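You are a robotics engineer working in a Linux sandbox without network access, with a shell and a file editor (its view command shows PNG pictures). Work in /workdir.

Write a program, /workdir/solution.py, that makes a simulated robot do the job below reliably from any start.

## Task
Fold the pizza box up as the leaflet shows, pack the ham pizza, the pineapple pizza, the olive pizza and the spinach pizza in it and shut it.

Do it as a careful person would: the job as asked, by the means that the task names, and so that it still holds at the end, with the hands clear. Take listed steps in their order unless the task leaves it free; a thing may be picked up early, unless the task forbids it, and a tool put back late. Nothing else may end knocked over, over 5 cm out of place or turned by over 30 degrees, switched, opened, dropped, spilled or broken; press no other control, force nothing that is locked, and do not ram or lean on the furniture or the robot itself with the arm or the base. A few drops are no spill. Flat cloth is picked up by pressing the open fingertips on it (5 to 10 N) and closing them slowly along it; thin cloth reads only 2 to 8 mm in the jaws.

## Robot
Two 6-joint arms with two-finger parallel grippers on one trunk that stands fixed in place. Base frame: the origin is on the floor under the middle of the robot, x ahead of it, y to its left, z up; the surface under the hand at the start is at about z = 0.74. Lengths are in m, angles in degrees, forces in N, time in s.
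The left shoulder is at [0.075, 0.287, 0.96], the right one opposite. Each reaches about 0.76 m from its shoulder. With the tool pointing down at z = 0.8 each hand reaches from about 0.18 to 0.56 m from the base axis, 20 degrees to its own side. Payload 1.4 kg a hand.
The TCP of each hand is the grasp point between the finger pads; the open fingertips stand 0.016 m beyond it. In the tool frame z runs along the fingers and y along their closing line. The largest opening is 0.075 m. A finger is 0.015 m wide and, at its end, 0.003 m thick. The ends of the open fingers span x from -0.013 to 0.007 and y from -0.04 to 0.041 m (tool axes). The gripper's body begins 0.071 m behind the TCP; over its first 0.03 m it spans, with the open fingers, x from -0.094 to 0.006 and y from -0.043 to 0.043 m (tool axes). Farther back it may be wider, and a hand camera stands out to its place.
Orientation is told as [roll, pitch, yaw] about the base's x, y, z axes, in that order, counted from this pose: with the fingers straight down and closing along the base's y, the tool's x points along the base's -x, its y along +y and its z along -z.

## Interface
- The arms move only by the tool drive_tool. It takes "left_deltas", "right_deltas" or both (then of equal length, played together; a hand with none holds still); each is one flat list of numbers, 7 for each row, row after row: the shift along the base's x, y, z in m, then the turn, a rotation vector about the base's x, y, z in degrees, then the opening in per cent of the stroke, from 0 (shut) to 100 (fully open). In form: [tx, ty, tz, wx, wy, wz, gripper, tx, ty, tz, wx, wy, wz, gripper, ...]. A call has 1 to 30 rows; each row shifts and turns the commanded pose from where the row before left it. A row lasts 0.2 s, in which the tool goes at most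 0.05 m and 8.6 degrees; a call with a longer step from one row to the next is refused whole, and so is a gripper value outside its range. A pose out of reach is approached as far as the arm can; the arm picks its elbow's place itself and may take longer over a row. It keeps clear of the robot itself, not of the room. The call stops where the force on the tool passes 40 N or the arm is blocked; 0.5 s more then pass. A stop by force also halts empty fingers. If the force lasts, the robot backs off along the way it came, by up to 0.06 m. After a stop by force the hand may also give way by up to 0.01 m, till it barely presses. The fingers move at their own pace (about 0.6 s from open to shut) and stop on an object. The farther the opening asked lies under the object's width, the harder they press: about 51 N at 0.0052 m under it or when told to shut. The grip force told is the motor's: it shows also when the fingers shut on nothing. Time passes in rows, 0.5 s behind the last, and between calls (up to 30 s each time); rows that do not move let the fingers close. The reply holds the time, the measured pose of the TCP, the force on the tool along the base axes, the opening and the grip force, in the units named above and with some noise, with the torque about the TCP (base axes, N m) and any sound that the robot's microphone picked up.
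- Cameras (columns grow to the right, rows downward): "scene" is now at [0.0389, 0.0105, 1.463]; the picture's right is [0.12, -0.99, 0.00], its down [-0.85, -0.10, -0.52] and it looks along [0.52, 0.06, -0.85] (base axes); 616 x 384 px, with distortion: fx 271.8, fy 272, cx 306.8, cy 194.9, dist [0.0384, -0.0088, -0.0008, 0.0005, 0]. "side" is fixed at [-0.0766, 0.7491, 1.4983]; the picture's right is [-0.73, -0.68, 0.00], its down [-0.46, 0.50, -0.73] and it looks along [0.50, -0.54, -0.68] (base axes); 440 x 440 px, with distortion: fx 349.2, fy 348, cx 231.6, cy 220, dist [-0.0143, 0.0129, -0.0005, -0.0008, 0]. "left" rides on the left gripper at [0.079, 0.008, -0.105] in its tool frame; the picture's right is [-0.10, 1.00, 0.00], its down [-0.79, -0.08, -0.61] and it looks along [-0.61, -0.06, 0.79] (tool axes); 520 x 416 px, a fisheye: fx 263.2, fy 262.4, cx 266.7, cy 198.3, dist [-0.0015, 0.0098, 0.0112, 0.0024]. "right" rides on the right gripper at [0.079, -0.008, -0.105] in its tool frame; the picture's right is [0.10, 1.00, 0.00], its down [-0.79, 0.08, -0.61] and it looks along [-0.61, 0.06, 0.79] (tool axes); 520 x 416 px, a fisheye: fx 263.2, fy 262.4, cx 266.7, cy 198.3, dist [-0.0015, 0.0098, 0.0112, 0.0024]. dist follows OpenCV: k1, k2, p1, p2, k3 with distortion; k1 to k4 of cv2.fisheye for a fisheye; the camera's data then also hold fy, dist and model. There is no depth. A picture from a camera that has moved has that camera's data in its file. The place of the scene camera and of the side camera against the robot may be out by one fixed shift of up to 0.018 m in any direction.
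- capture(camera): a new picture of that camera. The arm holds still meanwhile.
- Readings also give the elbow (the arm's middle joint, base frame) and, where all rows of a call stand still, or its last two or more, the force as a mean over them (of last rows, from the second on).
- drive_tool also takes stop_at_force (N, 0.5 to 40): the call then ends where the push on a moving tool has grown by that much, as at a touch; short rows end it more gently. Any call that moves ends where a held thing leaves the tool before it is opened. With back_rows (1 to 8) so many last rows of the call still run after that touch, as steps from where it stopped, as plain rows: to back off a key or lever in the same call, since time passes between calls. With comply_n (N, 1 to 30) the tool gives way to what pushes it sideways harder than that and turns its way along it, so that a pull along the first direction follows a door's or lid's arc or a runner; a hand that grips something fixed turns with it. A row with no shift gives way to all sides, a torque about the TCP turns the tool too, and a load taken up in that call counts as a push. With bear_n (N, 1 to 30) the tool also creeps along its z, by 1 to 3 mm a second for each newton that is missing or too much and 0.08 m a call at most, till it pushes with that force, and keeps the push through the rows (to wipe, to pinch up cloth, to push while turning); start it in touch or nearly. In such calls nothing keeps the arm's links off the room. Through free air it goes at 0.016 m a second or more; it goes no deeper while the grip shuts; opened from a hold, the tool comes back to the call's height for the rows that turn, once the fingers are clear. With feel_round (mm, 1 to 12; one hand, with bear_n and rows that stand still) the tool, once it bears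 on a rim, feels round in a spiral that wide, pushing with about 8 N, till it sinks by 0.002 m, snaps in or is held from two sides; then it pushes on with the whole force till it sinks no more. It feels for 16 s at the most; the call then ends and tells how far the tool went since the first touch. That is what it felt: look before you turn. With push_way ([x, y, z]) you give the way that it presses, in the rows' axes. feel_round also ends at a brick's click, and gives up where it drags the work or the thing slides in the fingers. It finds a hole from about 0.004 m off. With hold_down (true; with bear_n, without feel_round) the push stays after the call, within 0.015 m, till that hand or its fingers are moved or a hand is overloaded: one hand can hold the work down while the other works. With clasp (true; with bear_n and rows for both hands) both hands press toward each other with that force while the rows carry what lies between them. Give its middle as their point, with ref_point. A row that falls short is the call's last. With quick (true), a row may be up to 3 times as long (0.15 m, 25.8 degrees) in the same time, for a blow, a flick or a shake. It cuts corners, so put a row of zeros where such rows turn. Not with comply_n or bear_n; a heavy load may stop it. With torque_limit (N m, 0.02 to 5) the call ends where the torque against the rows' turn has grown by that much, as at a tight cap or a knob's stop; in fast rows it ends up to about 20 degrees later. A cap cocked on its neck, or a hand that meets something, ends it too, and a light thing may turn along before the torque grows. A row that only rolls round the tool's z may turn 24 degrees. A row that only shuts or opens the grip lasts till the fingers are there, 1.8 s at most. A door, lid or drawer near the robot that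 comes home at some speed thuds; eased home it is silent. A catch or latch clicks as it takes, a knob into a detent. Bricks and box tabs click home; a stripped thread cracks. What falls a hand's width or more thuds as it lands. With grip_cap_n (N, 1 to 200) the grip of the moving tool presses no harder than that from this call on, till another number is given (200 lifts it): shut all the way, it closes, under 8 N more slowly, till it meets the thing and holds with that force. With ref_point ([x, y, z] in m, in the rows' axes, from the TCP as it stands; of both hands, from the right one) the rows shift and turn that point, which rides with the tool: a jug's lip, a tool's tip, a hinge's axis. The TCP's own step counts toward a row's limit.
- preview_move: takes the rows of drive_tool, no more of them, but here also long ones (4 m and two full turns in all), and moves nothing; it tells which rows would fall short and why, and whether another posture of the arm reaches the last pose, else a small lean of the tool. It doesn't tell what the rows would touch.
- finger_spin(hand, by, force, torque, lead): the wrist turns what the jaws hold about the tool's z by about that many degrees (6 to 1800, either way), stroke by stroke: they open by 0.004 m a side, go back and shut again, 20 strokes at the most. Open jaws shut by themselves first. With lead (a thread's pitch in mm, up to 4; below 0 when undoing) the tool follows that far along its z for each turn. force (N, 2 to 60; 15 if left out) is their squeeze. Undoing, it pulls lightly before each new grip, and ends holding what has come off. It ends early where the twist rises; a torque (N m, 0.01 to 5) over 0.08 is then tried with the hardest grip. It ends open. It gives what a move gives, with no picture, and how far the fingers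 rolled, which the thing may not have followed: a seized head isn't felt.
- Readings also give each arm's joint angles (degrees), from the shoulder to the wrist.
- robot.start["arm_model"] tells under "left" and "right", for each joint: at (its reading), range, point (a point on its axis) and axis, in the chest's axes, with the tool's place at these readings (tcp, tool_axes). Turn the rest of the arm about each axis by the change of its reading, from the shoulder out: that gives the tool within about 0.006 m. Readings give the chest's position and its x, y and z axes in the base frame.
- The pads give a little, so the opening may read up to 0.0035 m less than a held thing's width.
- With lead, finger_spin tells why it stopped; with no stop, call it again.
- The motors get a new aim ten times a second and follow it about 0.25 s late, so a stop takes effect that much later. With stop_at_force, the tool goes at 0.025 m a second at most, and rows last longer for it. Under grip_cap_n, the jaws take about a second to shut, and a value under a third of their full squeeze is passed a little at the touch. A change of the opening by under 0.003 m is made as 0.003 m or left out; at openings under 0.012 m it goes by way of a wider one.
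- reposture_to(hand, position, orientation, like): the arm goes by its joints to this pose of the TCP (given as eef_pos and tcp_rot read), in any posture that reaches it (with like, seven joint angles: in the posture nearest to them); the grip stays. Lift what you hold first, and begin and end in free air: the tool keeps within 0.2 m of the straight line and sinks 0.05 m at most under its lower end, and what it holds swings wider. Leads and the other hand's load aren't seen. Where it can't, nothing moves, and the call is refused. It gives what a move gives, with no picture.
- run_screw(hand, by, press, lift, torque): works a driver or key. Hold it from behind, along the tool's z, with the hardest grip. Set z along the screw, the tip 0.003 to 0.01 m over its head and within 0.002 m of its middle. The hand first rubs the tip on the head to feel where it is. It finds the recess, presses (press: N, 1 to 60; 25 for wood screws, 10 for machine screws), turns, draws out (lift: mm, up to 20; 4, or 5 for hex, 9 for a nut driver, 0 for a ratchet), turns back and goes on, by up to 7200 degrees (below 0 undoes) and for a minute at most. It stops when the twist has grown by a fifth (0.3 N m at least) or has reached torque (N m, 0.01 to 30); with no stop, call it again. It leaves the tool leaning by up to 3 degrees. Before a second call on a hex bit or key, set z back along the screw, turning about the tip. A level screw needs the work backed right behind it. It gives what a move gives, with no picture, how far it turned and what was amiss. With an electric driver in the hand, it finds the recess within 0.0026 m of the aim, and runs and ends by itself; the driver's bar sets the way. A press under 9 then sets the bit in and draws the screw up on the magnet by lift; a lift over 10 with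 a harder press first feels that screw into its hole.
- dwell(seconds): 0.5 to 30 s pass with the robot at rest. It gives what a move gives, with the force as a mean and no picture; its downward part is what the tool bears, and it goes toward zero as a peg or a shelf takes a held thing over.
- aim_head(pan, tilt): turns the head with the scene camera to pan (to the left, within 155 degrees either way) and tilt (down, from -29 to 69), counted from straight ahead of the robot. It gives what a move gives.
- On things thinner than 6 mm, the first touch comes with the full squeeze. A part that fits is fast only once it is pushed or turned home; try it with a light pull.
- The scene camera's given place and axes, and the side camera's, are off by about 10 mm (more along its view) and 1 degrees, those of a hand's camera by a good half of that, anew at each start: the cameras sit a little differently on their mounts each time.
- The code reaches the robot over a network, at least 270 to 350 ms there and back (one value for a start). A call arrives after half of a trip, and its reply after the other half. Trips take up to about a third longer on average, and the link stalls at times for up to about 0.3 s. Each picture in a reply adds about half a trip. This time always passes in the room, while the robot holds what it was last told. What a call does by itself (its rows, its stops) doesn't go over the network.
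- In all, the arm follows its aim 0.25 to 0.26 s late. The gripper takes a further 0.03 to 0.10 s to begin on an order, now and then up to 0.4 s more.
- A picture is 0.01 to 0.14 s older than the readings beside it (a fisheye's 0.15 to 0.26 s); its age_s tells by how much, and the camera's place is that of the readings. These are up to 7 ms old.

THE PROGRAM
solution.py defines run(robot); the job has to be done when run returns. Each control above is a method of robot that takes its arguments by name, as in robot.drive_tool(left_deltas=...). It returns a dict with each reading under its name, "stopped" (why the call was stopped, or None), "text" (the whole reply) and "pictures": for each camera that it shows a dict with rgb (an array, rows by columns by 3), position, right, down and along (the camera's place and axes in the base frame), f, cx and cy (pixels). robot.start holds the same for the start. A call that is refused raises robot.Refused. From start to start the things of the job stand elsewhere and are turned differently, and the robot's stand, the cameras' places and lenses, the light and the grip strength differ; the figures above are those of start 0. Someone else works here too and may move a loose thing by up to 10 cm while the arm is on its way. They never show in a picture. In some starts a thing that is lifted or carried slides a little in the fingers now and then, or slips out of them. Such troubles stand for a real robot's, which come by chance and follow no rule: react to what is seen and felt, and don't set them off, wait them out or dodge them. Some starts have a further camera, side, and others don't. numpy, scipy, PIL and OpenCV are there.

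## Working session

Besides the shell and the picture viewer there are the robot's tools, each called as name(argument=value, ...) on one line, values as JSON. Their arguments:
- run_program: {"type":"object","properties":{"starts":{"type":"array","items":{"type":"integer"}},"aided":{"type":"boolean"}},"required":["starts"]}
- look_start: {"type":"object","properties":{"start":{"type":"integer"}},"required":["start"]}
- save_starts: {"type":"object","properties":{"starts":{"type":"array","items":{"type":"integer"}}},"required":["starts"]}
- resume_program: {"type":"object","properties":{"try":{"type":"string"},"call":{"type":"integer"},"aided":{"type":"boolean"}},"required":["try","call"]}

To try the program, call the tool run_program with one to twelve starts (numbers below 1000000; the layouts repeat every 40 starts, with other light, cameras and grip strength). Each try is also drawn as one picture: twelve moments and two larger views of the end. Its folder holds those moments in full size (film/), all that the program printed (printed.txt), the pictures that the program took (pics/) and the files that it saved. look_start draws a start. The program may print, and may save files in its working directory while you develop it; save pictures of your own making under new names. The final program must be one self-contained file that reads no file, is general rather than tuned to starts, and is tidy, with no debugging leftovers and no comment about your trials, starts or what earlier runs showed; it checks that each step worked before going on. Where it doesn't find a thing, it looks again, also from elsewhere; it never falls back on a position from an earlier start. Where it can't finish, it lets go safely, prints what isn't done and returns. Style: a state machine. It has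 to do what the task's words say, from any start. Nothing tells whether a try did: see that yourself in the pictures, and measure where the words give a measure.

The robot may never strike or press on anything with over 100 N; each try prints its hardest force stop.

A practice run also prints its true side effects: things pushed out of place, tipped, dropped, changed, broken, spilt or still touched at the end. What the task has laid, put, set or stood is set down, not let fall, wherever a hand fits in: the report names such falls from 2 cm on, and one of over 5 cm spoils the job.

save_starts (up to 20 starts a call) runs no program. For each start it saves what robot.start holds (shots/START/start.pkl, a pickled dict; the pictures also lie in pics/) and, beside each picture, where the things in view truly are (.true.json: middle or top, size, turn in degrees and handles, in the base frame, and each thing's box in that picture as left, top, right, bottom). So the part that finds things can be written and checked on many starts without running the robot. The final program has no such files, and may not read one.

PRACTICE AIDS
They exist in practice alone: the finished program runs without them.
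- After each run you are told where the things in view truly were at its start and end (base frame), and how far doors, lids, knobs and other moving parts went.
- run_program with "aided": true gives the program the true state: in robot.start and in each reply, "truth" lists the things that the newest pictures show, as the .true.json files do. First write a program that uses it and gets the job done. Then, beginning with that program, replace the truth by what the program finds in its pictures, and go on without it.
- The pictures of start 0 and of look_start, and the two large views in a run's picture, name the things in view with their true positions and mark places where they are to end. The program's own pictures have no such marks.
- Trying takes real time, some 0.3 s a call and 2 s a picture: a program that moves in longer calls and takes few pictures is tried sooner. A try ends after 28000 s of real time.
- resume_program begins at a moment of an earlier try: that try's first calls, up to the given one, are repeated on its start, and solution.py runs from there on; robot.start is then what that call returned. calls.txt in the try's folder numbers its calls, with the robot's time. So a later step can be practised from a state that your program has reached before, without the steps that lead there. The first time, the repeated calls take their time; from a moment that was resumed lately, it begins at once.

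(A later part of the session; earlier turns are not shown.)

run_program(starts=[45,46,47,48,49,50,51,52,53,54,55,56], aided=true)

```text
start 45: the program ran to its end; ended at 2086 s after 805 calls; force stops 1, the hardest at 40 N; side effects: mini pizza4 broken; mini pizza4 was dropped, not set down; spinach pizza was let fall 8 cm into its place; picture: runs/077_start45/film.png
truly, at the start (base frame, m): pizza box middle [0.323, 0.174, 0.741], turned -99.0 degrees; ham pizza middle [0.399, -0.183, 0.759], turned -102.0 degrees; pizza box inside top [0.325, 0.174, 0.743], turned -99.0 degrees; pineapple pizza middle [0.418, -0.095, 0.759], turned -32.0 degrees; olive pizza middle [0.311, -0.165, 0.759], turned 38.0 degrees; spinach pizza middle [0.33, -0.077, 0.759], turned 108.0 degrees; pizza box right side middle [0.304, 0.057, 0.741], turned to 0.0 degrees (shut 90.0, open 0.0); pizza box back wall middle [0.435, 0.156, 0.741], turned to -0.0 degrees (shut 90.0, open 0.0); pizza box right back ear middle [0.416, 0.039, 0.741], turned to 0.0 degrees (shut 90.0, open 0.0); pizza box front wall middle [0.211, 0.192, 0.741], turned to -0.0 degrees (shut 90.0, open 0.0); pizza box right front ear middle [0.191, 0.076, 0.741], turned to -0.0 degrees (shut 90.0, open 0.0); pizza box wall top middle [0.184, 0.196, 0.741], turned to -0.0 degrees (shut 90.0, open 0.0); pizza box left side middle [0.342, 0.291, 0.741], turned to 0.0 degrees (shut 90.0, open 0.0); pizza box inner wall middle [0.158, 0.201, 0.741], turned to -0.0 degrees (shut 90.0, open 0.0); small beech board middle [0.365, -0.13, 0.745], turned -102.0 degrees; pizza box left back ear middle [0.453, 0.272, 0.741], turned to 0.0 degrees (shut 90.0, open 0.0)
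truly, at the end (base frame, m): pizza box middle [0.365, 0.114, 0.741], turned -82.0 degrees; ham pizza middle [0.399, -0.183, 0.759], turned -102.0 degrees; pizza box inside top [0.367, 0.114, 0.743], turned -82.0 degrees; pineapple pizza middle [0.398, 0.158, 0.77], turned -25.0 degrees; olive pizza middle [0.311, -0.165, 0.759], turned 38.0 degrees; spinach pizza middle [0.396, 0.149, 0.752], turned 115.0 degrees; pizza box left side middle [0.352, 0.207, 0.766], turned to 89.3 degrees (shut 90.0, open 0.0); pizza box left front ear middle [0.271, 0.166, 0.766], turned to 89.6 degrees (shut 90.0, open 0.0); napkin middle [0.536, -0.398, 0.759], its own corners [[0.519, -0.476, 0.741], [0.457, -0.378, 0.741], [0.628, -0.301, 0.741], [0.66, -0.479, 0.741]], 32% lying open; box leaflet middle [0.597, 0.558, 0.873], turned -100.0 degrees; pizza box left lid wing middle [0.533, 0.228, 0.842], turned to 90.2 degrees (shut 90.0, open 0.0); pizza box left back ear middle [0.439, 0.192, 0.766], turned to 92.9 degrees (shut 90.0, open 0.0); pizza box wall top middle [0.28, 0.102, 0.79], turned to 87.9 degrees (shut 90.0, open 0.0); pizza box inner wall middle [0.284, 0.102, 0.766], turned to 91.3 degrees (shut 90.0, open 0.0); pizza box front wall middle [0.277, 0.101, 0.766], turned to 89.4 degrees (shut 90.0, open 0.0); small beech board middle [0.365, -0.13, 0.745], turned -102.0 degrees
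truly, parts that move: pizza box right side turns from 90 (shut) to 0 (open) degrees: 0 at the start, 0 to 142.6 on the way, 89.1 at the end; pizza box back wall turns from 90 (shut) to 0 (open) degrees: -0 at the start, -1.5 to 39.5 on the way, 39.5 at the end; pizza box right back ear turns from 90 (shut) to 0 (open) degrees: 0 at the start, -13.9 to 154.7 on the way, 90 at the end; pizza box front wall turns from 90 (shut) to 0 (open) degrees: -0 at the start, -2.1 to 91.6 on the way, 89.4 at the end; pizza box right front ear turns from 90 (shut) to 0 (open) degrees: -0 at the start, -13.7 to 139.7 on the way, 89.6 at the end; pizza box wall top turns from 90 (shut) to 0 (open) degrees: -0 at the start, -0.1 to 89.1 on the way, 87.9 at the end; pizza box left side turns from 90 (shut) to 0 (open) degrees: 0 at the start, 0 to 143 on the way, 89.3 at the end; pizza box inner wall turns from 90 (shut) to 0 (open) degrees: -0 at the start, -0.1 to 130.6 on the way, 91.3 at the end

start 46: the program ran to its end; ended at 1964 s after 761 calls; force stops 0; side effects: none; picture: runs/077_start46/film.png
truly, at the start (base frame, m): pizza box middle [0.352, 0.187, 0.741], turned -95.0 degrees; ham pizza middle [0.447, -0.138, 0.759], turned -77.0 degrees; pizza box inside top [0.353, 0.186, 0.743], turned -95.0 degrees; pineapple pizza middle [0.426, -0.051, 0.759], turned -7.0 degrees; olive pizza middle [0.36, -0.159, 0.759], turned 63.0 degrees; spinach pizza middle [0.339, -0.072, 0.759], turned 133.0 degrees; pizza box right side middle [0.342, 0.069, 0.741], turned to 0.0 degrees (shut 90.0, open 0.0); pizza box right front ear middle [0.227, 0.078, 0.741], turned to -0.0 degrees (shut 90.0, open 0.0); pizza box front wall middle [0.239, 0.196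, 0.741], turned to -0.0 degrees (shut 90.0, open 0.0); pizza box wall top middle [0.211, 0.198, 0.741], turned to -0.0 degrees (shut 90.0, open 0.0); pizza box inner wall middle [0.185, 0.2, 0.741], turned to 0.0 degrees (shut 90.0, open 0.0); pizza box right back ear middle [0.454, 0.06, 0.741], turned to 0.0 degrees (shut 90.0, open 0.0); pizza box back wall middle [0.464, 0.177, 0.741], turned to -0.0 degrees (shut 90.0, open 0.0); pizza box left side middle [0.361, 0.304, 0.741], turned to 0.0 degrees (shut 90.0, open 0.0); small beech board middle [0.393, -0.105, 0.745], turned -77.0 degrees; pizza box left front ear middle [0.247, 0.314, 0.741], turned to -0.0 degrees (shut 90.0, open 0.0)
truly, at the end (base frame, m): pizza box middle [0.301, 0.096, 0.741], turned -70.0 degrees; ham pizza middle [0.287, 0.054, 0.752], turned -57.0 degrees; pizza box inside top [0.302, 0.096, 0.743], turned -70.0 degrees; pineapple pizza middle [0.26, 0.12, 0.752], turned 36.0 degrees; olive pizza middle [0.35, 0.076, 0.752], turned 84.0 degrees; spinach pizza middle [0.327, 0.148, 0.752], turned 154.0 degrees; pizza box left lid wing middle [0.273, 0.18, 0.778], turned to 90.9 degrees (shut 90.0, open 0.0); pizza box left side middle [0.268, 0.184, 0.766], turned to 89.1 degrees (shut 90.0, open 0.0); pizza box left back ear middle [0.358, 0.188, 0.766], turned to 89.7 degrees (shut 90.0, open 0.0); napkin middle [0.536, -0.398, 0.759], its own corners [[0.519, -0.476, 0.741], [0.457, -0.378, 0.741], [0.627, -0.301, 0.741], [0.66, -0.479, 0.741]], 32% lying open; pizza box left front ear middle [0.198, 0.127, 0.766], turned to 89.6 degrees (shut 90.0, open 0.0); pizza box lid middle [0.308, 0.098, 0.796], turned to 88.4 degrees (shut 90.0, open 0.0); pizza box back wall middle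 [0.385, 0.126, 0.766], turned to 87.0 degrees (shut 90.0, open 0.0); pizza box wall top middle [0.22, 0.066, 0.79], turned to 84.6 degrees (shut 90.0, open 0.0); pizza box lid flap middle [0.228, 0.069, 0.783], turned to 89.9 degrees (shut 90.0, open 0.0)
truly, parts that move: pizza box right side turns from 90 (shut) to 0 (open) degrees: 0 at the start, 0 to 141.4 on the way, 89.1 at the end; pizza box right front ear turns from 90 (shut) to 0 (open) degrees: -0 at the start, -11.2 to 138 on the way, 89.6 at the end; pizza box front wall turns from 90 (shut) to 0 (open) degrees: -0 at the start, -1.1 to 90.8 on the way, 89.4 at the end; pizza box wall top turns from 90 (shut) to 0 (open) degrees: -0 at the start, -0.1 to 85.6 on the way, 84.6 at the end; pizza box inner wall turns from 90 (shut) to 0 (open) degrees: 0 at the start, 0 to 137.8 on the way, 94.5 at the end; pizza box right back ear turns from 90 (shut) to 0 (open) degrees: 0 at the start, -11.5 to 158.4 on the way, 89.6 at the end; pizza box back wall turns from 90 (shut) to 0 (open) degrees: -0 at the start, -1.5 to 87 on the way, 87 at the end; pizza box left side turns from 90 (shut) to 0 (open) degrees: 0 at the start, 0 to 142.6 on the way, 89.1 at the end

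start 47: the program ran to its end; ended at 2301 s after 931 calls; force stops 0; side effects: mini pizza4 broken; picture: runs/077_start47/film.png
truly, at the start (base frame, m): pizza box middle [0.293, 0.25, 0.741], turned -96.0 degrees; ham pizza middle [0.468, -0.016, 0.759], turned 41.0 degrees; pizza box inside top [0.295, 0.249, 0.743], turned -96.0 degrees; pineapple pizza middle [0.401, -0.075, 0.759], turned 111.0 degrees; olive pizza middle [0.527, -0.083, 0.759], turned -179.0 degrees; spinach pizza middle [0.46, -0.142, 0.759], turned -109.0 degrees; pizza box back wall middle [0.406, 0.237, 0.741], turned to -0.0 degrees (shut 90.0, open 0.0); pizza box right side middle [0.28, 0.132, 0.741], turned to 0.0 degrees (shut 90.0, open 0.0); pizza box right back ear middle [0.392, 0.12, 0.741], turned to 0.0 degrees (shut 90.0, open 0.0); pizza box left side middle [0.306, 0.367, 0.741], turned to 0.0 degrees (shut 90.0, open 0.0); pizza box front wall middle [0.181, 0.262, 0.741], turned to -0.0 degrees (shut 90.0, open 0.0); pizza box left back ear middle [0.418, 0.354, 0.741], turned to 0.0 degrees (shut 90.0, open 0.0); pizza box lid middle [0.513, 0.225, 0.741], turned to 0.0 degrees (shut 90.0, open 0.0); pizza box right front ear middle [0.166, 0.145, 0.741], turned to -0.0 degrees (shut 90.0, open 0.0); pizza box right lid wing middle [0.504, 0.117, 0.741], turned to 0.0 degrees (shut 90.0, open 0.0); pizza box wall top middle [0.153, 0.265, 0.741], turned to -0.0 degrees (shut 90.0, open 0.0)
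truly, at the end (base frame, m): pizza box middle [0.343, 0.147, 0.741], turned -49.0 degrees; ham pizza middle [0.346, 0.198, 0.752], turned 81.0 degrees; pizza box inside top [0.344, 0.148, 0.743], turned -49.0 degrees; pineapple pizza middle [0.297, 0.156, 0.752], turned 149.0 degrees; olive pizza middle [0.396, 0.139, 0.752], turned -140.0 degrees; spinach pizza middle [0.346, 0.096, 0.752], turned -69.0 degrees; pizza box left lid wing middle [0.425, 0.336, 0.838], turned to 91.3 degrees (shut 90.0, open 0.0); pizza box left back ear middle [0.363, 0.253, 0.766], turned to 93.0 degrees (shut 90.0, open 0.0); pizza box left side middle [0.281, 0.218, 0.766], turned to 89.6 degrees (shut 90.0, open 0.0); pizza box lid flap middle [0.534, 0.314, 0.89], turned to 77.3 degrees (shut 90.0, open 0.0); pizza box lid middle [0.49, 0.275, 0.821], turned to -0.9 degrees (shut 90.0, open 0.0); napkin middle [0.536, -0.348, 0.759], its own corners [[0.519, -0.426, 0.741], [0.457, -0.328, 0.741], [0.627, -0.251, 0.741], [0.66, -0.429, 0.741]], 32% lying open; pizza box back wall middle [0.425, 0.218, 0.756], turned to 37.8 degrees (shut 90.0, open 0.0); pizza box left front ear middle [0.236, 0.14, 0.766], turned to 89.6 degrees (shut 90.0, open 0.0); pizza box wall top middle [0.278, 0.091, 0.789], turned to 92.0 degrees (shut 90.0, open 0.0); pizza box inner wall middle [0.281, 0.093, 0.766], turned to 87.2 degrees (shut 90.0, open 0.0)
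truly, parts that move: pizza box back wall turns from 90 (shut) to 0 (open) degrees: -0 at the start, -1.4 to 39.2 on the way, 37.8 at the end; pizza box right side turns from 90 (shut) to 0 (open) degrees: 0 at the start, 0 to 142.6 on the way, 89.4 at the end; pizza box right back ear turns from 90 (shut) to 0 (open) degrees: 0 at the start, -14 to 156.6 on the way, 90.1 at the end; pizza box left side turns from 90 (shut) to 0 (open) degrees: 0 at the start, 0 to 143.2 on the way, 89.6 at the end; pizza box front wall turns from 90 (shut) to 0 (open) degrees: -0 at the start, -1.1 to 90.7 on the way, 89.4 at the end; pizza box left back ear turns from 90 (shut) to 0 (open) degrees: 0 at the start, -16 to 159.6 on the way, 93 at the end; pizza box lid turns from 90 (shut) to 0 (open) degrees: 0 at the start, -0.9 to 7.8 on the way, -0.9 at the end; pizza box right front ear turns from 90 (shut) to 0 (open) degrees: -0 at the start, -13.8 to 140 on the way, 89.6 at the end

start 48: the program ran to its end; ended at 191 s after 95 calls; force stops 1, the hardest at 40 N; side effects: none; picture: runs/077_start48/film.png
truly, at the start (base frame, m): pizza box middle [0.388, 0.05, 0.741], turned -82.0 degrees; ham pizza middle [0.509, -0.243, 0.759], turned -66.0 degrees; pizza box inside top [0.39, 0.05, 0.743], turned -82.0 degrees; pineapple pizza middle [0.473, -0.161, 0.759], turned 4.0 degrees; olive pizza middle [0.427, -0.279, 0.759], turned 74.0 degrees; spinach pizza middle [0.391, -0.197, 0.759], turned 144.0 degrees; pizza box front wall middle [0.276, 0.034, 0.741], turned to -0.0 degrees (shut 90.0, open 0.0); pizza box wall top middle [0.249, 0.031, 0.741], turned to -0.0 degrees (shut 90.0, open 0.0); pizza box inner wall middle [0.222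, 0.027, 0.741], turned to 0.0 degrees (shut 90.0, open 0.0); pizza box left front ear middle [0.258, 0.151, 0.741], turned to -0.0 degrees (shut 90.0, open 0.0); pizza box right front ear middle [0.291, -0.083, 0.741], turned to -0.0 degrees (shut 90.0, open 0.0); pizza box left side middle [0.372, 0.167, 0.741], turned to 0.0 degrees (shut 90.0, open 0.0); small beech board middle [0.45, -0.22, 0.745], turned -66.0 degrees; pizza box right side middle [0.404, -0.067, 0.741], turned to 0.0 degrees (shut 90.0, open 0.0); pizza box back wall middle [0.5, 0.066, 0.741], turned to -0.0 degrees (shut 90.0, open 0.0); pizza box left back ear middle [0.484, 0.182, 0.741], turned to 0.0 degrees (shut 90.0, open 0.0)
truly, at the end (base frame, m): pizza box middle [0.387, 0.045, 0.741], turned -81.0 degrees; ham pizza middle [0.509, -0.243, 0.759], turned -66.0 degrees; pizza box inside top [0.389, 0.045, 0.743], turned -81.0 degrees; pineapple pizza middle [0.473, -0.161, 0.759], turned 4.0 degrees; olive pizza middle [0.427, -0.279, 0.759], turned 74.0 degrees; spinach pizza middle [0.391, -0.197, 0.759], turned 144.0 degrees; box leaflet middle [0.51, 0.463, 0.873], turned -74.0 degrees; napkin middle [0.536, -0.498, 0.759], its own corners [[0.519, -0.576, 0.741], [0.457, -0.478, 0.741], [0.627, -0.401, 0.741], [0.66, -0.579, 0.741]], 32% lying open; pizza box left front ear middle [0.255, 0.143, 0.742], turned to 0.0 degrees (shut 90.0, open 0.0); small beech board middle [0.45, -0.22, 0.745], turned -66.0 degrees; pizza box left side middle [0.368, 0.162, 0.742], turned to 0.1 degrees (shut 90.0, open 0.0); pizza box left back ear middle [0.479, 0.18, 0.742], turned to 0.1 degrees (shut 90.0, open 0.0)
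truly, parts that move: pizza box front wall turns from 90 (shut) to 0 (open) degrees: -0 at the start, -0 to 0.1 on the way, 0 at the end; pizza box wall top turns from 90 (shut) to 0 (open) degrees: -0 at the start, -0 to -0 on the way, -0 at the end; pizza box inner wall turns from 90 (shut) to 0 (open) degrees: 0 at the start, 0 to 0 on the way, -0 at the end; pizza box left front ear turns from 90 (shut) to 0 (open) degrees: -0 at the start, -0 to -0 on the way, 0 at the end; pizza box right front ear turns from 90 (shut) to 0 (open) degrees: -0 at the start, -0 to -0 on the way, 0 at the end; pizza box left side turns from 90 (shut) to 0 (open) degrees: 0 at the start, 0 to 0.1 on the way, 0.1 at the end; pizza box right side turns from 90 (shut) to 0 (open) degrees: 0 at the start, 0 to 0 on the way, 0 at the end; pizza box back wall turns from 90 (shut) to 0 (open) degrees: -0 at the start, -0 to 0.2 on the way, -0 at the end

start 49: the program ran to its end; ended at 2408 s after 830 calls; force stops 1, the hardest at 40 N; side effects: none; picture: runs/077_start49/film.png
truly, at the start (base frame, m): pizza box middle [0.292, 0.205, 0.741], turned -104.0 degrees; ham pizza middle [0.495, -0.084, 0.759], turned 3.0 degrees; pizza box inside top [0.294, 0.205, 0.743], turned -104.0 degrees; pineapple pizza middle [0.405, -0.09, 0.759], turned 73.0 degrees; olive pizza middle [0.501, -0.174, 0.759], turned 143.0 degrees; spinach pizza middle [0.411, -0.18, 0.759], turned -147.0 degrees; pizza box right side middle [0.264, 0.09, 0.741], turned to 0.0 degrees (shut 90.0, open 0.0); pizza box right back ear middle [0.374, 0.064, 0.741], turned to 0.0 degrees (shut 90.0, open 0.0); pizza box back wall middle [0.402, 0.178, 0.741], turned to -0.0 degrees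 (shut 90.0, open 0.0); pizza box right front ear middle [0.153, 0.118, 0.741], turned to -0.0 degrees (shut 90.0, open 0.0); pizza box front wall middle [0.182, 0.232, 0.741], turned to -0.0 degrees (shut 90.0, open 0.0); pizza box right lid wing middle [0.485, 0.047, 0.741], turned to 0.0 degrees (shut 90.0, open 0.0); pizza box wall top middle [0.156, 0.238, 0.741], turned to -0.0 degrees (shut 90.0, open 0.0); pizza box left side middle [0.32, 0.32, 0.741], turned to 0.0 degrees (shut 90.0, open 0.0); pizza box lid middle [0.507, 0.152, 0.741], turned to 0.0 degrees (shut 90.0, open 0.0); pizza box left back ear middle [0.43, 0.293, 0.741], turned to 0.0 degrees (shut 90.0, open 0.0)
truly, at the end (base frame, m): pizza box middle [0.205, 0.085, 0.742], turned -67.0 degrees; ham pizza middle [0.495, -0.084, 0.759], turned 3.0 degrees; pizza box inside top [0.207, 0.086, 0.743], turned -67.0 degrees; pineapple pizza middle [0.405, -0.09, 0.759], turned 73.0 degrees; olive pizza middle [0.501, -0.174, 0.759], turned 143.0 degrees; spinach pizza middle [0.411, -0.18, 0.759], turned -147.0 degrees; pizza box lid flap middle [0.492, 0.207, 0.76], turned to 70.8 degrees (shut 90.0, open 0.0); pizza box lid middle [0.409, 0.171, 0.741], turned to 0.0 degrees (shut 90.0, open 0.0); pizza box left lid wing middle [0.378, 0.252, 0.76], turned to 100.4 degrees (shut 90.0, open 0.0); pizza box right lid wing middle [0.447, 0.088, 0.76], turned to 84.1 degrees (shut 90.0, open 0.0); pizza box back wall middle [0.309, 0.129, 0.742], turned to -0.0 degrees (shut 90.0, open 0.0); pizza box right back ear middle [0.314, 0.058, 0.766], turned to 81.0 degrees (shut 90.0, open 0.0); pizza box left back ear middle [0.256, 0.18, 0.766], turned to 93.2 degrees (shut 90.0, open 0.0); pizza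 box right side middle [0.242, -0.002, 0.766], turned to 89.0 degrees (shut 90.0, open 0.0); pizza box left side middle [0.168, 0.172, 0.766], turned to 89.0 degrees (shut 90.0, open 0.0); box leaflet middle [0.631, 0.536, 0.873], turned -97.0 degrees
truly, parts that move: pizza box right side turns from 90 (shut) to 0 (open) degrees: 0 at the start, 0 to 142.8 on the way, 89 at the end; pizza box right back ear turns from 90 (shut) to 0 (open) degrees: 0 at the start, -14.3 to 157.9 on the way, 81 at the end; pizza box back wall turns from 90 (shut) to 0 (open) degrees: -0 at the start, -1.7 to 0.3 on the way, -0 at the end; pizza box right front ear turns from 90 (shut) to 0 (open) degrees: -0 at the start, -14.1 to 140.5 on the way, 89.6 at the end; pizza box front wall turns from 90 (shut) to 0 (open) degrees: -0 at the start, -0.3 to 90.6 on the way, 89.4 at the end; pizza box right lid wing turns from 90 (shut) to 0 (open) degrees: 0 at the start, 0 to 158.5 on the way, 84.1 at the end; pizza box wall top turns from 90 (shut) to 0 (open) degrees: -0 at the start, -0.4 to 87.5 on the way, 86 at the end; pizza box left side turns from 90 (shut) to 0 (open) degrees: 0 at the start, 0 to 142.7 on the way, 89 at the end

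start 50: the program ran to its end; ended at 2467 s after 981 calls; force stops 4, the hardest at 40 N; side effects: none; picture: runs/077_start50/film.png
truly, at the start (base frame, m): pizza box middle [0.345, 0.14, 0.741], turned -117.0 degrees; ham pizza middle [0.301, -0.166, 0.759], turned 91.0 degrees; pizza box inside top [0.347, 0.14, 0.743], turned -117.0 degrees; pineapple pizza middle [0.302, -0.256, 0.759], turned 161.0 degrees; olive pizza middle [0.391, -0.165, 0.759], turned -129.0 degrees; spinach pizza middle [0.392, -0.255, 0.759], turned -59.0 degrees; pizza box right side middle [0.291, 0.035, 0.741], turned to 0.0 degrees (shut 90.0, open 0.0); pizza box right back ear middle [0.391, -0.016, 0.741], turned to 0.0 degrees (shut 90.0, open 0.0); pizza box back wall middle [0.446, 0.088, 0.741], turned to -0.0 degrees (shut 90.0, open 0.0); pizza box front wall middle [0.244, 0.192, 0.741], turned to -0.0 degrees (shut 90.0, open 0.0); pizza box right front ear middle [0.189, 0.088, 0.741], turned to -0.0 degrees (shut 90.0, open 0.0); small beech board middle [0.346, -0.21, 0.745], turned 91.0 degrees; pizza box wall top middle [0.22, 0.205, 0.741], turned to -0.0 degrees (shut 90.0, open 0.0); pizza box left side middle [0.399, 0.245, 0.741], turned to 0.0 degrees (shut 90.0, open 0.0); pizza box inner wall middle [0.196, 0.217, 0.741], turned to 0.0 degrees (shut 90.0, open 0.0); pizza box left back ear middle [0.499, 0.193, 0.741], turned to 0.0 degrees (shut 90.0, open 0.0)
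truly, at the end (base frame, m): pizza box middle [0.321, 0.023, 0.741], turned -61.0 degrees; ham pizza middle [0.336, 0.072, 0.752], turned 96.0 degrees; pizza box inside top [0.322, 0.024, 0.743], turned -61.0 degrees; pineapple pizza middle [0.31, -0.021, 0.752], turned 168.0 degrees; olive pizza middle [0.369, 0.013, 0.752], turned -123.0 degrees; spinach pizza middle [0.277, 0.042, 0.752], turned -30.0 degrees; small beech board middle [0.346, -0.21, 0.745], turned 91.0 degrees; napkin middle [0.536, -0.448, 0.759], its own corners [[0.519, -0.526, 0.741], [0.457, -0.428, 0.741], [0.627, -0.351, 0.741], [0.66, -0.529, 0.741]], 32% lying open; box leaflet middle [0.618, 0.482, 0.873], turned -93.0 degrees; pizza box left back ear middle [0.364, 0.123, 0.765], turned to 89.4 degrees (shut 90.0, open 0.0); pizza box left lid wing middle [0.281, 0.103, 0.771], turned to 91.4 degrees (shut 90.0, open 0.0); pizza box left side middle [0.276, 0.105, 0.766], turned to 90.3 degrees (shut 90.0, open 0.0); pizza box right front ear middle [0.277, -0.076, 0.766], turned to 89.6 degrees (shut 90.0, open 0.0)
truly, parts that move: pizza box right side turns from 90 (shut) to 0 (open) degrees: 0 at the start, 0 to 139.2 on the way, 89.2 at the end; pizza box right back ear turns from 90 (shut) to 0 (open) degrees: 0 at the start, -6.8 to 154.2 on the way, 89.5 at the end; pizza box back wall turns from 90 (shut) to 0 (open) degrees: -0 at the start, -1.5 to 36.8 on the way, 36.5 at the end; pizza box front wall turns from 90 (shut) to 0 (open) degrees: -0 at the start, -1 to 91.2 on the way, 89.4 at the end; pizza box right front ear turns from 90 (shut) to 0 (open) degrees: -0 at the start, -6.8 to 140.2 on the way, 89.6 at the end; pizza box wall top turns from 90 (shut) to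 0 (open) degrees: -0 at the start, -0.1 to 88 on the way, 86.5 at the end; pizza box left side turns from 90 (shut) to 0 (open) degrees: 0 at the start, 0 to 143.2 on the way, 90.3 at the end; pizza box inner wall turns from 90 (shut) to 0 (open) degrees: 0 at the start, -0.1 to 121.1 on the way, 92.6 at the end

start 51: the program ran to its end; ended at 2128 s after 861 calls; force stops 0; side effects: none; picture: runs/077_start51/film.png
truly, at the start (base frame, m): pizza box middle [0.374, 0.179, 0.741], turned -106.0 degrees; ham pizza middle [0.341, -0.124, 0.759], turned 92.0 degrees; pizza box inside top [0.376, 0.179, 0.743], turned -106.0 degrees; pineapple pizza middle [0.344, -0.214, 0.759], turned 162.0 degrees; olive pizza middle [0.431, -0.121, 0.759], turned -128.0 degrees; spinach pizza middle [0.434, -0.21, 0.759], turned -58.0 degrees; pizza box right side middle [0.342, 0.066, 0.741], turned to 0.0 degrees (shut 90.0, open 0.0); pizza box right front ear middle [0.231, 0.098, 0.741], turned to -0.0 degrees (shut 90.0, open 0.0); pizza box front wall middle [0.265, 0.211, 0.741], turned to -0.0 degrees (shut 90.0, open 0.0); pizza box wall top middle [0.239, 0.218, 0.741], turned to -0.0 degrees (shut 90.0, open 0.0); pizza box inner wall middle [0.213, 0.226, 0.741], turned to 0.0 degrees (shut 90.0, open 0.0); pizza box right back ear middle [0.45, 0.035, 0.741], turned to 0.0 degrees (shut 90.0, open 0.0); pizza box back wall middle [0.483, 0.148, 0.741], turned to -0.0 degrees (shut 90.0, open 0.0); small beech board middle [0.387, -0.167, 0.745], turned 92.0 degrees; pizza box left side middle [0.407, 0.293, 0.741], turned to 0.0 degrees (shut 90.0, open 0.0); pizza box left front ear middle [0.296, 0.324, 0.741], turned to -0.0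 degrees (shut 90.0, open 0.0)
truly, at the end (base frame, m): pizza box middle [0.335, 0.076, 0.741], turned -72.0 degrees; ham pizza middle [0.358, 0.119, 0.752], turned 115.0 degrees; pizza box inside top [0.336, 0.077, 0.743], turned -72.0 degrees; pineapple pizza middle [0.344, -0.214, 0.759], turned 162.0 degrees; olive pizza middle [0.43, -0.119, 0.759], turned -128.0 degrees; spinach pizza middle [0.434, -0.21, 0.759], turned -58.0 degrees; pizza box left lid wing middle [0.48, 0.218, 0.841], turned to 91.6 degrees (shut 90.0, open 0.0); pizza box left side middle [0.305, 0.166, 0.766], turned to 89.6 degrees (shut 90.0, open 0.0); napkin middle [0.536, -0.398, 0.759], its own corners [[0.519, -0.476, 0.741], [0.457, -0.378, 0.741], [0.627, -0.301, 0.741], [0.66, -0.479, 0.741]], 32% lying open; pizza box left back ear middle [0.394, 0.167, 0.766], turned to 93.1 degrees (shut 90.0, open 0.0); small beech board middle [0.387, -0.167, 0.745], turned 92.0 degrees; pizza box left front ear middle [0.233, 0.111, 0.766], turned to 89.6 degrees (shut 90.0, open 0.0); pizza box lid middle [0.517, 0.137, 0.825], turned to -0.4 degrees (shut 90.0, open 0.0); pizza box lid flap middle [0.571, 0.155, 0.895], turned to 76.8 degrees (shut 90.0, open 0.0)
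truly, parts that move: pizza box right side turns from 90 (shut) to 0 (open) degrees: 0 at the start, 0 to 141.3 on the way, 89.1 at the end; pizza box right front ear turns from 90 (shut) to 0 (open) degrees: -0 at the start, -10.9 to 141 on the way, 89.6 at the end; pizza box front wall turns from 90 (shut) to 0 (open) degrees: -0 at the start, -1 to 90.7 on the way, 89.4 at the end; pizza box wall top turns from 90 (shut) to 0 (open) degrees: -0 at the start, -0 to 89.5 on the way, 88.1 at the end; pizza box inner wall turns from 90 (shut) to 0 (open) degrees: 0 at the start, 0 to 122.2 on the way, 91.1 at the end; pizza box right back ear turns from 90 (shut) to 0 (open) degrees: 0 at the start, -11.2 to 156.9 on the way, 90.1 at the end; pizza box back wall turns from 90 (shut) to 0 (open) degrees: -0 at the start, -1.3 to 39.2 on the way, 39.2 at the end; pizza box left side turns from 90 (shut) to 0 (open) degrees: 0 at the start, 0 to 142 on the way, 89.6 at the end

start 52: the program ran to its end; ended at 2318 s after 941 calls; force stops 2, the hardest at 40 N; side effects: none; picture: runs/077_start52/film.png
truly, at the start (base frame, m): pizza box middle [0.365, 0.239, 0.741], turned -86.0 degrees; ham pizza middle [0.489, -0.008, 0.759], turned 1.0 degrees; pizza box inside top [0.366, 0.24, 0.743], turned -86.0 degrees; pineapple pizza middle [0.399, -0.009, 0.759], turned 71.0 degrees; olive pizza middle [0.49, -0.098, 0.759], turned 141.0 degrees; spinach pizza middle [0.4, -0.099, 0.759], turned -149.0 degrees; pizza box right front ear middle [0.257, 0.114, 0.741], turned to -0.0 degrees (shut 90.0, open 0.0); pizza box right side middle [0.372, 0.122, 0.741], turned to 0.0 degrees (shut 90.0, open 0.0); pizza box front wall middle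 [0.251, 0.232, 0.741], turned to -0.0 degrees (shut 90.0, open 0.0); pizza box wall top middle [0.224, 0.231, 0.741], turned to -0.0 degrees (shut 90.0, open 0.0); pizza box inner wall middle [0.197, 0.229, 0.741], turned to -0.0 degrees (shut 90.0, open 0.0); pizza box right back ear middle [0.484, 0.129, 0.741], turned to 0.0 degrees (shut 90.0, open 0.0); pizza box back wall middle [0.478, 0.247, 0.741], turned to -0.0 degrees (shut 90.0, open 0.0); pizza box left front ear middle [0.242, 0.35, 0.741], turned to -0.0 degrees (shut 90.0, open 0.0); pizza box left side middle [0.357, 0.357, 0.741], turned to 0.0 degrees (shut 90.0, open 0.0); small beech board middle [0.444, -0.053, 0.745], turned 1.0 degrees
truly, at the end (base frame, m): pizza box middle [0.326, 0.154, 0.741], turned -71.0 degrees; ham pizza middle [0.285, 0.18, 0.752], turned -10.0 degrees; pizza box inside top [0.328, 0.155, 0.743], turned -71.0 degrees; pineapple pizza middle [0.347, 0.2, 0.752], turned 67.0 degrees; olive pizza middle [0.307, 0.107, 0.752], turned -180.0 degrees; spinach pizza middle [0.37, 0.132, 0.752], turned -129.0 degrees; pizza box left lid wing middle [0.426, 0.282, 0.862], turned to 90.7 degrees (shut 90.0, open 0.0); pizza box left side middle [0.296, 0.244, 0.766], turned to 89.5 degrees (shut 90.0, open 0.0); pizza box left back ear middle [0.384, 0.245, 0.766], turned to 93.9 degrees (shut 90.0, open 0.0); pizza box lid flap middle [0.48, 0.206, 0.943], turned to 78.8 degrees (shut 90.0, open 0.0); pizza box left front ear middle [0.224, 0.189, 0.766], turned to 89.6 degrees (shut 90.0, open 0.0); pizza box lid middle [0.47, 0.203, 0.853], turned to 28.7 degrees (shut 90.0, open 0.0); pizza box wall top middle [0.244, 0.127, 0.79], turned to 87.4 degrees (shut 90.0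, open 0.0); pizza box inner wall middle [0.248, 0.128, 0.766], turned to 91.8 degrees (shut 90.0, open 0.0); pizza box front wall middle [0.241, 0.126, 0.766], turned to 89.4 degrees (shut 90.0, open 0.0); pizza box back wall middle [0.427, 0.188, 0.758], turned to 42.3 degrees (shut 90.0, open 0.0)
truly, parts that move: pizza box right front ear turns from 90 (shut) to 0 (open) degrees: -0 at the start, -7.9 to 139.5 on the way, 89.6 at the end; pizza box right side turns from 90 (shut) to 0 (open) degrees: 0 at the start, 0 to 139.9 on the way, 89.1 at the end; pizza box front wall turns from 90 (shut) to 0 (open) degrees: -0 at the start, -1 to 90.7 on the way, 89.4 at the end; pizza box wall top turns from 90 (shut) to 0 (open) degrees: -0 at the start, -0 to 88.5 on the way, 87.4 at the end; pizza box inner wall turns from 90 (shut) to 0 (open) degrees: -0 at the start, -0 to 136.2 on the way, 91.8 at the end; pizza box right back ear turns from 90 (shut) to 0 (open) degrees: 0 at the start, -8.2 to 156.2 on the way, 91.4 at the end; pizza box back wall turns from 90 (shut) to 0 (open) degrees: -0 at the start, -1.6 to 42.3 on the way, 42.3 at the end; pizza box left front ear turns from 90 (shut) to 0 (open) degrees: -0 at the start, -14.4 to 147.6 on the way, 89.6 at the end

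start 53: the program ran to its end; ended at 2282 s after 944 calls; force stops 1, the hardest at 40 N; side effects: none; picture: runs/077_start53/film.png
truly, at the start (base frame, m): pizza box middle [0.342, 0.167, 0.741], turned -100.0 degrees; ham pizza middle [0.433, -0.068, 0.759], turned -16.0 degrees; pizza box inside top [0.343, 0.167, 0.743], turned -100.0 degrees; pineapple pizza middle [0.347, -0.044, 0.759], turned 54.0 degrees; olive pizza middle [0.409, -0.154, 0.759], turned 124.0 degrees; spinach pizza middle [0.323, -0.13, 0.759], turned -166.0 degrees; pizza box right side middle [0.321, 0.051, 0.741], turned to 0.0 degrees (shut 90.0, open 0.0); pizza box right front ear middle [0.207, 0.072, 0.741], turned to -0.0 degrees (shut 90.0, open 0.0); pizza box front wall middle [0.23, 0.188, 0.741], turned to -0.0 degrees (shut 90.0, open 0.0); pizza box right back ear middle [0.431, 0.031, 0.741], turned to 0.0 degrees (shut 90.0, open 0.0); pizza box back wall middle [0.453, 0.147, 0.741], turned to -0.0 degrees (shut 90.0, open 0.0); small beech board middle [0.378, -0.099, 0.745], turned -16.0 degrees; pizza box wall top middle [0.203, 0.192, 0.741], turned to -0.0 degrees (shut 90.0, open 0.0); pizza box inner wall middle [0.177, 0.197, 0.741], turned to 0.0 degrees (shut 90.0, open 0.0); pizza box left side middle [0.363, 0.283, 0.741], turned to 0.0 degrees (shut 90.0, open 0.0); pizza box left front ear middle [0.25, 0.304, 0.741], turned to -0.0 degrees (shut 90.0, open 0.0)
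truly, at the end (base frame, m): pizza box middle [0.356, 0.138, 0.741], turned -91.0 degrees; ham pizza middle [0.329, 0.173, 0.752], turned -12.0 degrees; pizza box inside top [0.358, 0.138, 0.743], turned -91.0 degrees; pineapple pizza middle [0.396, 0.172, 0.752], turned 77.0 degrees; olive pizza middle [0.408, -0.158, 0.759], turned 127.0 degrees; spinach pizza middle [0.324, -0.142, 0.759], turned -164.0 degrees; pizza box left side middle [0.357, 0.232, 0.766], turned to 89.6 degrees (shut 90.0, open 0.0); pizza box left front ear middle [0.271, 0.204, 0.766], turned to 89.6 degrees (shut 90.0, open 0.0); pizza box wall top middle [0.27, 0.139, 0.79], turned to 83.8 degrees (shut 90.0, open 0.0); napkin middle [0.536, -0.398, 0.759], its own corners [[0.519, -0.476, 0.741], [0.457, -0.378, 0.741], [0.627, -0.301, 0.741], [0.66, -0.479, 0.741]], 32% lying open; pizza box left back ear middle [0.442, 0.204, 0.766], turned to 92.3 degrees (shut 90.0, open 0.0); pizza box inner wall middle [0.274, 0.139, 0.767], turned to 95.3 degrees (shut 90.0, open 0.0); pizza box front wall middle [0.267, 0.139, 0.766], turned to 89.4 degrees (shut 90.0, open 0.0); pizza box left lid wing middle [0.541, 0.225, 0.84], turned to 91.2 degrees (shut 90.0, open 0.0); box leaflet middle [0.665, 0.549, 0.873], turned -97.0 degrees
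truly, parts that move: pizza box right side turns from 90 (shut) to 0 (open) degrees: 0 at the start, 0 to 141.9 on the way, 88.9 at the end; pizza box right front ear turns from 90 (shut) to 0 (open) degrees: -0 at the start, -12.2 to 139.6 on the way, 89.6 at the end; pizza box front wall turns from 90 (shut) to 0 (open) degrees: -0 at the start, -0.3 to 90.6 on the way, 89.4 at the end; pizza box right back ear turns from 90 (shut) to 0 (open) degrees: 0 at the start, -12.4 to 156.2 on the way, 90.1 at the end; pizza box back wall turns from 90 (shut) to 0 (open) degrees: -0 at the start, -1.5 to 39.2 on the way, 38.7 at the end; pizza box wall top turns from 90 (shut) to 0 (open) degrees: -0 at the start, -0.2 to 84.4 on the way, 83.8 at the end; pizza box inner wall turns from 90 (shut) to 0 (open) degrees: 0 at the start, 0 to 126.4 on the way, 95.3 at the end; pizza box left side turns from 90 (shut) to 0 (open) degrees: 0 at the start, 0 to 142.8 on the way, 89.6 at the end

start 54: the program ran to its end; ended at 2200 s after 863 calls; force stops 1, the hardest at 40 N; side effects: mini pizza1 broken; picture: runs/077_start54/film.png
truly, at the start (base frame, m): pizza box middle [0.369, 0.044, 0.741], turned -71.0 degrees; ham pizza middle [0.454, -0.258, 0.759], turned -70.0 degrees; pizza box inside top [0.37, 0.044, 0.743], turned -71.0 degrees; pineapple pizza middle [0.423, -0.174, 0.759], turned 0.0 degrees; olive pizza middle [0.37, -0.289, 0.759], turned 70.0 degrees; spinach pizza middle [0.338, -0.205, 0.759], turned 140.0 degrees; pizza box front wall middle [0.262, 0.007, 0.741], turned to -0.0 degrees (shut 90.0, open 0.0); pizza box wall top middle [0.236, -0.002, 0.741], turned to -0.0 degrees (shut 90.0, open 0.0); pizza box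 inner wall middle [0.21, -0.011, 0.741], turned to 0.0 degrees (shut 90.0, open 0.0); pizza box left front ear middle [0.221, 0.118, 0.741], turned to -0.0 degrees (shut 90.0, open 0.0); pizza box left side middle [0.33, 0.155, 0.741], turned to 0.0 degrees (shut 90.0, open 0.0); pizza box right front ear middle [0.299, -0.105, 0.741], turned to -0.0 degrees (shut 90.0, open 0.0); pizza box right side middle [0.407, -0.068, 0.741], turned to 0.0 degrees (shut 90.0, open 0.0); small beech board middle [0.396, -0.232, 0.745], turned -70.0 degrees; pizza box back wall middle [0.476, 0.081, 0.741], turned to -0.0 degrees (shut 90.0, open 0.0); pizza box left back ear middle [0.437, 0.192, 0.741], turned to 0.0 degrees (shut 90.0, open 0.0)
truly, at the end (base frame, m): pizza box middle [0.352, 0.063, 0.741], turned -70.0 degrees; ham pizza middle [0.449, -0.26, 0.759], turned -71.0 degrees; pizza box inside top [0.354, 0.063, 0.743], turned -70.0 degrees; pineapple pizza middle [0.371, 0.108, 0.752], turned 24.0 degrees; olive pizza middle [0.37, -0.289, 0.759], turned 70.0 degrees; spinach pizza middle [0.313, 0.086, 0.752], turned 161.0 degrees; small beech board middle [0.396, -0.232, 0.745], turned -70.0 degrees; pizza box left lid wing middle [0.492, 0.21, 0.842], turned to 91.1 degrees (shut 90.0, open 0.0); napkin middle [0.536, -0.498, 0.759], its own corners [[0.519, -0.576, 0.741], [0.457, -0.478, 0.741], [0.627, -0.401, 0.741], [0.66, -0.579, 0.741]], 32% lying open; pizza box left side middle [0.32, 0.151, 0.766], turned to 88.9 degrees (shut 90.0, open 0.0); pizza box left back ear middle [0.407, 0.155, 0.766], turned to 94.7 degrees (shut 90.0, open 0.0); pizza box left front ear middle [0.249, 0.094, 0.766], turned to 89.6 degrees (shut 90.0, open 0.0)
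truly, parts that move: pizza box front wall turns from 90 (shut) to 0 (open) degrees: -0 at the start, -1.1 to 92.5 on the way, 89.4 at the end; pizza box wall top turns from 90 (shut) to 0 (open) degrees: -0 at the start, -0.1 to 85.3 on the way, 84.5 at the end; pizza box inner wall turns from 90 (shut) to 0 (open) degrees: 0 at the start, 0 to 133.7 on the way, 94.6 at the end; pizza box left front ear turns from 90 (shut) to 0 (open) degrees: -0 at the start, -2.9 to 143.2 on the way, 89.6 at the end; pizza box left side turns from 90 (shut) to 0 (open) degrees: 0 at the start, 0 to 136.5 on the way, 88.9 at the end; pizza box right front ear turns from 90 (shut) to 0 (open) degrees: -0 at the start, -12.1 to 138.2 on the way, 89.6 at the end; pizza box right side turns from 90 (shut) to 0 (open) degrees: 0 at the start, 0 to 141.8 on the way, 88.9 at the end; pizza box back wall turns from 90 (shut) to 0 (open) degrees: -0 at the start, -1.8 to 39.5 on the way, 39.5 at the end

start 55: the program ran to its end; ended at 2380 s after 962 calls; force stops 2, the hardest at 40 N; side effects: none; picture: runs/077_start55/film.png
truly, at the start (base frame, m): pizza box middle [0.431, 0.226, 0.741], turned -83.0 degrees; ham pizza middle [0.362, -0.055, 0.759], turned 98.0 degrees; pizza box inside top [0.433, 0.226, 0.743], turned -83.0 degrees; pineapple pizza middle [0.374, -0.145, 0.759], turned 168.0 degrees; olive pizza middle [0.452, -0.043, 0.759], turned -122.0 degrees; spinach pizza middle [0.464, -0.133, 0.759], turned -52.0 degrees; pizza box front wall middle [0.319, 0.211, 0.741], turned to -0.0 degrees (shut 90.0, open 0.0); pizza box right front ear middle [0.332, 0.094, 0.741], turned to -0.0 degrees (shut 90.0, open 0.0); pizza box wall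 top middle [0.292, 0.208, 0.741], turned to -0.0 degrees (shut 90.0, open 0.0); pizza box inner wall middle [0.265, 0.204, 0.741], turned to 0.0 degrees (shut 90.0, open 0.0); pizza box right side middle [0.446, 0.109, 0.741], turned to 0.0 degrees (shut 90.0, open 0.0); pizza box left front ear middle [0.302, 0.328, 0.741], turned to -0.0 degrees (shut 90.0, open 0.0); small beech board middle [0.413, -0.094, 0.745], turned 98.0 degrees; pizza box left side middle [0.416, 0.343, 0.741], turned to 0.0 degrees (shut 90.0, open 0.0); pizza box back wall middle [0.543, 0.24, 0.741], turned to -0.0 degrees (shut 90.0, open 0.0); pizza box right back ear middle [0.558, 0.123, 0.741], turned to 0.0 degrees (shut 90.0, open 0.0)
truly, at the end (base frame, m): pizza box middle [0.339, 0.148, 0.741], turned -58.0 degrees; ham pizza middle [0.351, 0.196, 0.752], turned 128.0 degrees; pizza box inside top [0.341, 0.149, 0.743], turned -58.0 degrees; pineapple pizza middle [0.386, 0.137, 0.752], turned -161.0 degrees; olive pizza middle [0.292, 0.161, 0.752], turned -91.0 degrees; spinach pizza middle [0.332, 0.101, 0.752], turned -22.0 degrees; pizza box wall top middle [0.266, 0.103, 0.79], turned to 80.5 degrees (shut 90.0, open 0.0); pizza box right front ear middle [0.301, 0.047, 0.766], turned to 89.9 degrees (shut 90.0, open 0.0); pizza box inner wall middle [0.27, 0.105, 0.767], turned to 98.5 degrees (shut 90.0, open 0.0); pizza box right side middle [0.39, 0.068, 0.766], turned to 88.7 degrees (shut 90.0, open 0.0); pizza box front wall middle [0.264, 0.101, 0.766], turned to 89.5 degrees (shut 90.0, open 0.0); pizza box left front ear middle [0.232, 0.158, 0.766], turned to 89.6 degrees (shut 90.0, open 0.0); pizza box right back ear middle [0.449, 0.137, 0.766], turned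 to 87.9 degrees (shut 90.0, open 0.0); pizza box left side middle [0.289, 0.228, 0.766], turned to 89.4 degrees (shut 90.0, open 0.0); pizza box back wall middle [0.433, 0.207, 0.753], turned to 28.9 degrees (shut 90.0, open 0.0); pizza box left back ear middle [0.375, 0.25, 0.766], turned to 93.0 degrees (shut 90.0, open 0.0)
truly, parts that move: pizza box front wall turns from 90 (shut) to 0 (open) degrees: -0 at the start, -0.8 to 92.4 on the way, 89.5 at the end; pizza box right front ear turns from 90 (shut) to 0 (open) degrees: -0 at the start, -10.3 to 139.9 on the way, 89.9 at the end; pizza box wall top turns from 90 (shut) to 0 (open) degrees: -0 at the start, -0.1 to 88.1 on the way, 80.5 at the end; pizza box inner wall turns from 90 (shut) to 0 (open) degrees: 0 at the start, -0.7 to 128.9 on the way, 98.5 at the end; pizza box right side turns from 90 (shut) to 0 (open) degrees: 0 at the start, 0 to 141 on the way, 88.7 at the end; pizza box left front ear turns from 90 (shut) to 0 (open) degrees: -0 at the start, -10.6 to 141.5 on the way, 89.6 at the end; pizza box left side turns from 90 (shut) to 0 (open) degrees: 0 at the start, 0 to 141.1 on the way, 89.4 at the end; pizza box back wall turns from 90 (shut) to 0 (open) degrees: -0 at the start, -2.3 to 30.2 on the way, 28.9 at the end

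start 56: the program ran to its end; ended at 2427 s after 1021 calls; force stops 1, the hardest at 40 N; side effects: none; picture: runs/077_start56/film.png
truly, at the start (base frame, m): pizza box middle [0.41, 0.139, 0.741], turned -88.0 degrees; ham pizza middle [0.572, -0.194, 0.759], turned -103.0 degrees; pizza box inside top [0.412, 0.14, 0.743], turned -88.0 degrees; pineapple pizza middle [0.592, -0.106, 0.759], turned -33.0 degrees; olive pizza middle [0.484, -0.175, 0.759], turned 37.0 degrees; spinach pizza middle [0.504, -0.087, 0.759], turned 107.0 degrees; pizza box front wall middle [0.297, 0.136, 0.741], turned to -0.0 degrees (shut 90.0, open 0.0); pizza box wall top middle [0.27, 0.136, 0.741], turned to -0.0 degrees (shut 90.0, open 0.0); pizza box left side middle [0.407, 0.258, 0.741], turned to 0.0 degrees (shut 90.0, open 0.0); pizza box left front ear middle [0.292, 0.254, 0.741], turned to -0.0 degrees (shut 90.0, open 0.0); pizza box inner wall middle [0.243, 0.135, 0.741], turned to -0.0 degrees (shut 90.0, open 0.0); pizza box right side middle [0.413, 0.021, 0.741], turned to 0.0 degrees (shut 90.0, open 0.0); pizza box right front ear middle [0.299, 0.018, 0.741], turned to -0.0 degrees (shut 90.0, open 0.0); pizza box back wall middle [0.523, 0.143, 0.741], turned to -0.0 degrees (shut 90.0, open 0.0); pizza box left back ear middle [0.519, 0.261, 0.741], turned to 0.0 degrees (shut 90.0, open 0.0); pizza box right back ear middle [0.526, 0.025, 0.741], turned to 0.0 degrees (shut 90.0, open 0.0)
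truly, at the end (base frame, m): pizza box middle [0.346, 0.056, 0.741], turned -69.0 degrees; ham pizza middle [0.331, 0.013, 0.752], turned -83.0 degrees; pizza box inside top [0.348, 0.056, 0.743], turned -69.0 degrees; pineapple pizza middle [0.395, 0.035, 0.752], turned -10.0 degrees; olive pizza middle [0.301, 0.078, 0.752], turned 58.0 degrees; spinach pizza middle [0.366, 0.1, 0.752], turned 127.0 degrees; pizza box wall top middle [0.265, 0.025, 0.79], turned to 83.2 degrees (shut 90.0, open 0.0); pizza box right front ear middle [0.288, -0.036, 0.766], turned to 89.6 degrees (shut 90.0, open 0.0); pizza box inner wall middle [0.269, 0.027, 0.767], turned to 95.9 degrees (shut 90.0, open 0.0); pizza box right side middle [0.379, -0.033, 0.766], turned to 88.8 degrees (shut 90.0, open 0.0); pizza box front wall middle [0.262, 0.024, 0.766], turned to 89.4 degrees (shut 90.0, open 0.0); pizza box left front ear middle [0.243, 0.086, 0.766], turned to 89.6 degrees (shut 90.0, open 0.0); pizza box right back ear middle [0.45, 0.022, 0.766], turned to 90.0 degrees (shut 90.0, open 0.0); pizza box left side middle [0.313, 0.144, 0.766], turned to 89.1 degrees (shut 90.0, open 0.0); pizza box back wall middle [0.447, 0.093, 0.757], turned to 39.3 degrees (shut 90.0, open 0.0); pizza box left back ear middle [0.403, 0.149, 0.766], turned to 90.0 degrees (shut 90.0, open 0.0)
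truly, parts that move: pizza box front wall turns from 90 (shut) to 0 (open) degrees: -0 at the start, -0.2 to 90.6 on the way, 89.4 at the end; pizza box wall top turns from 90 (shut) to 0 (open) degrees: -0 at the start, -0.1 to 84.9 on the way, 83.2 at the end; pizza box left side turns from 90 (shut) to 0 (open) degrees: 0 at the start, 0 to 142.7 on the way, 89.1 at the end; pizza box left front ear turns from 90 (shut) to 0 (open) degrees: -0 at the start, -14 to 146.1 on the way, 89.6 at the end; pizza box inner wall turns from 90 (shut) to 0 (open) degrees: -0 at the start, -0 to 138.7 on the way, 95.9 at the end; pizza box right side turns from 90 (shut) to 0 (open) degrees: 0 at the start, 0 to 140.8 on the way, 88.8 at the end; pizza box right front ear turns from 90 (shut) to 0 (open) degrees: -0 at the start, -9.9 to 138.3 on the way, 89.6 at the end; pizza box back wall turns from 90 (shut) to 0 (open) degrees: -0 at the start, -1.7 to 39.3 on the way, 39.3 at the end
```

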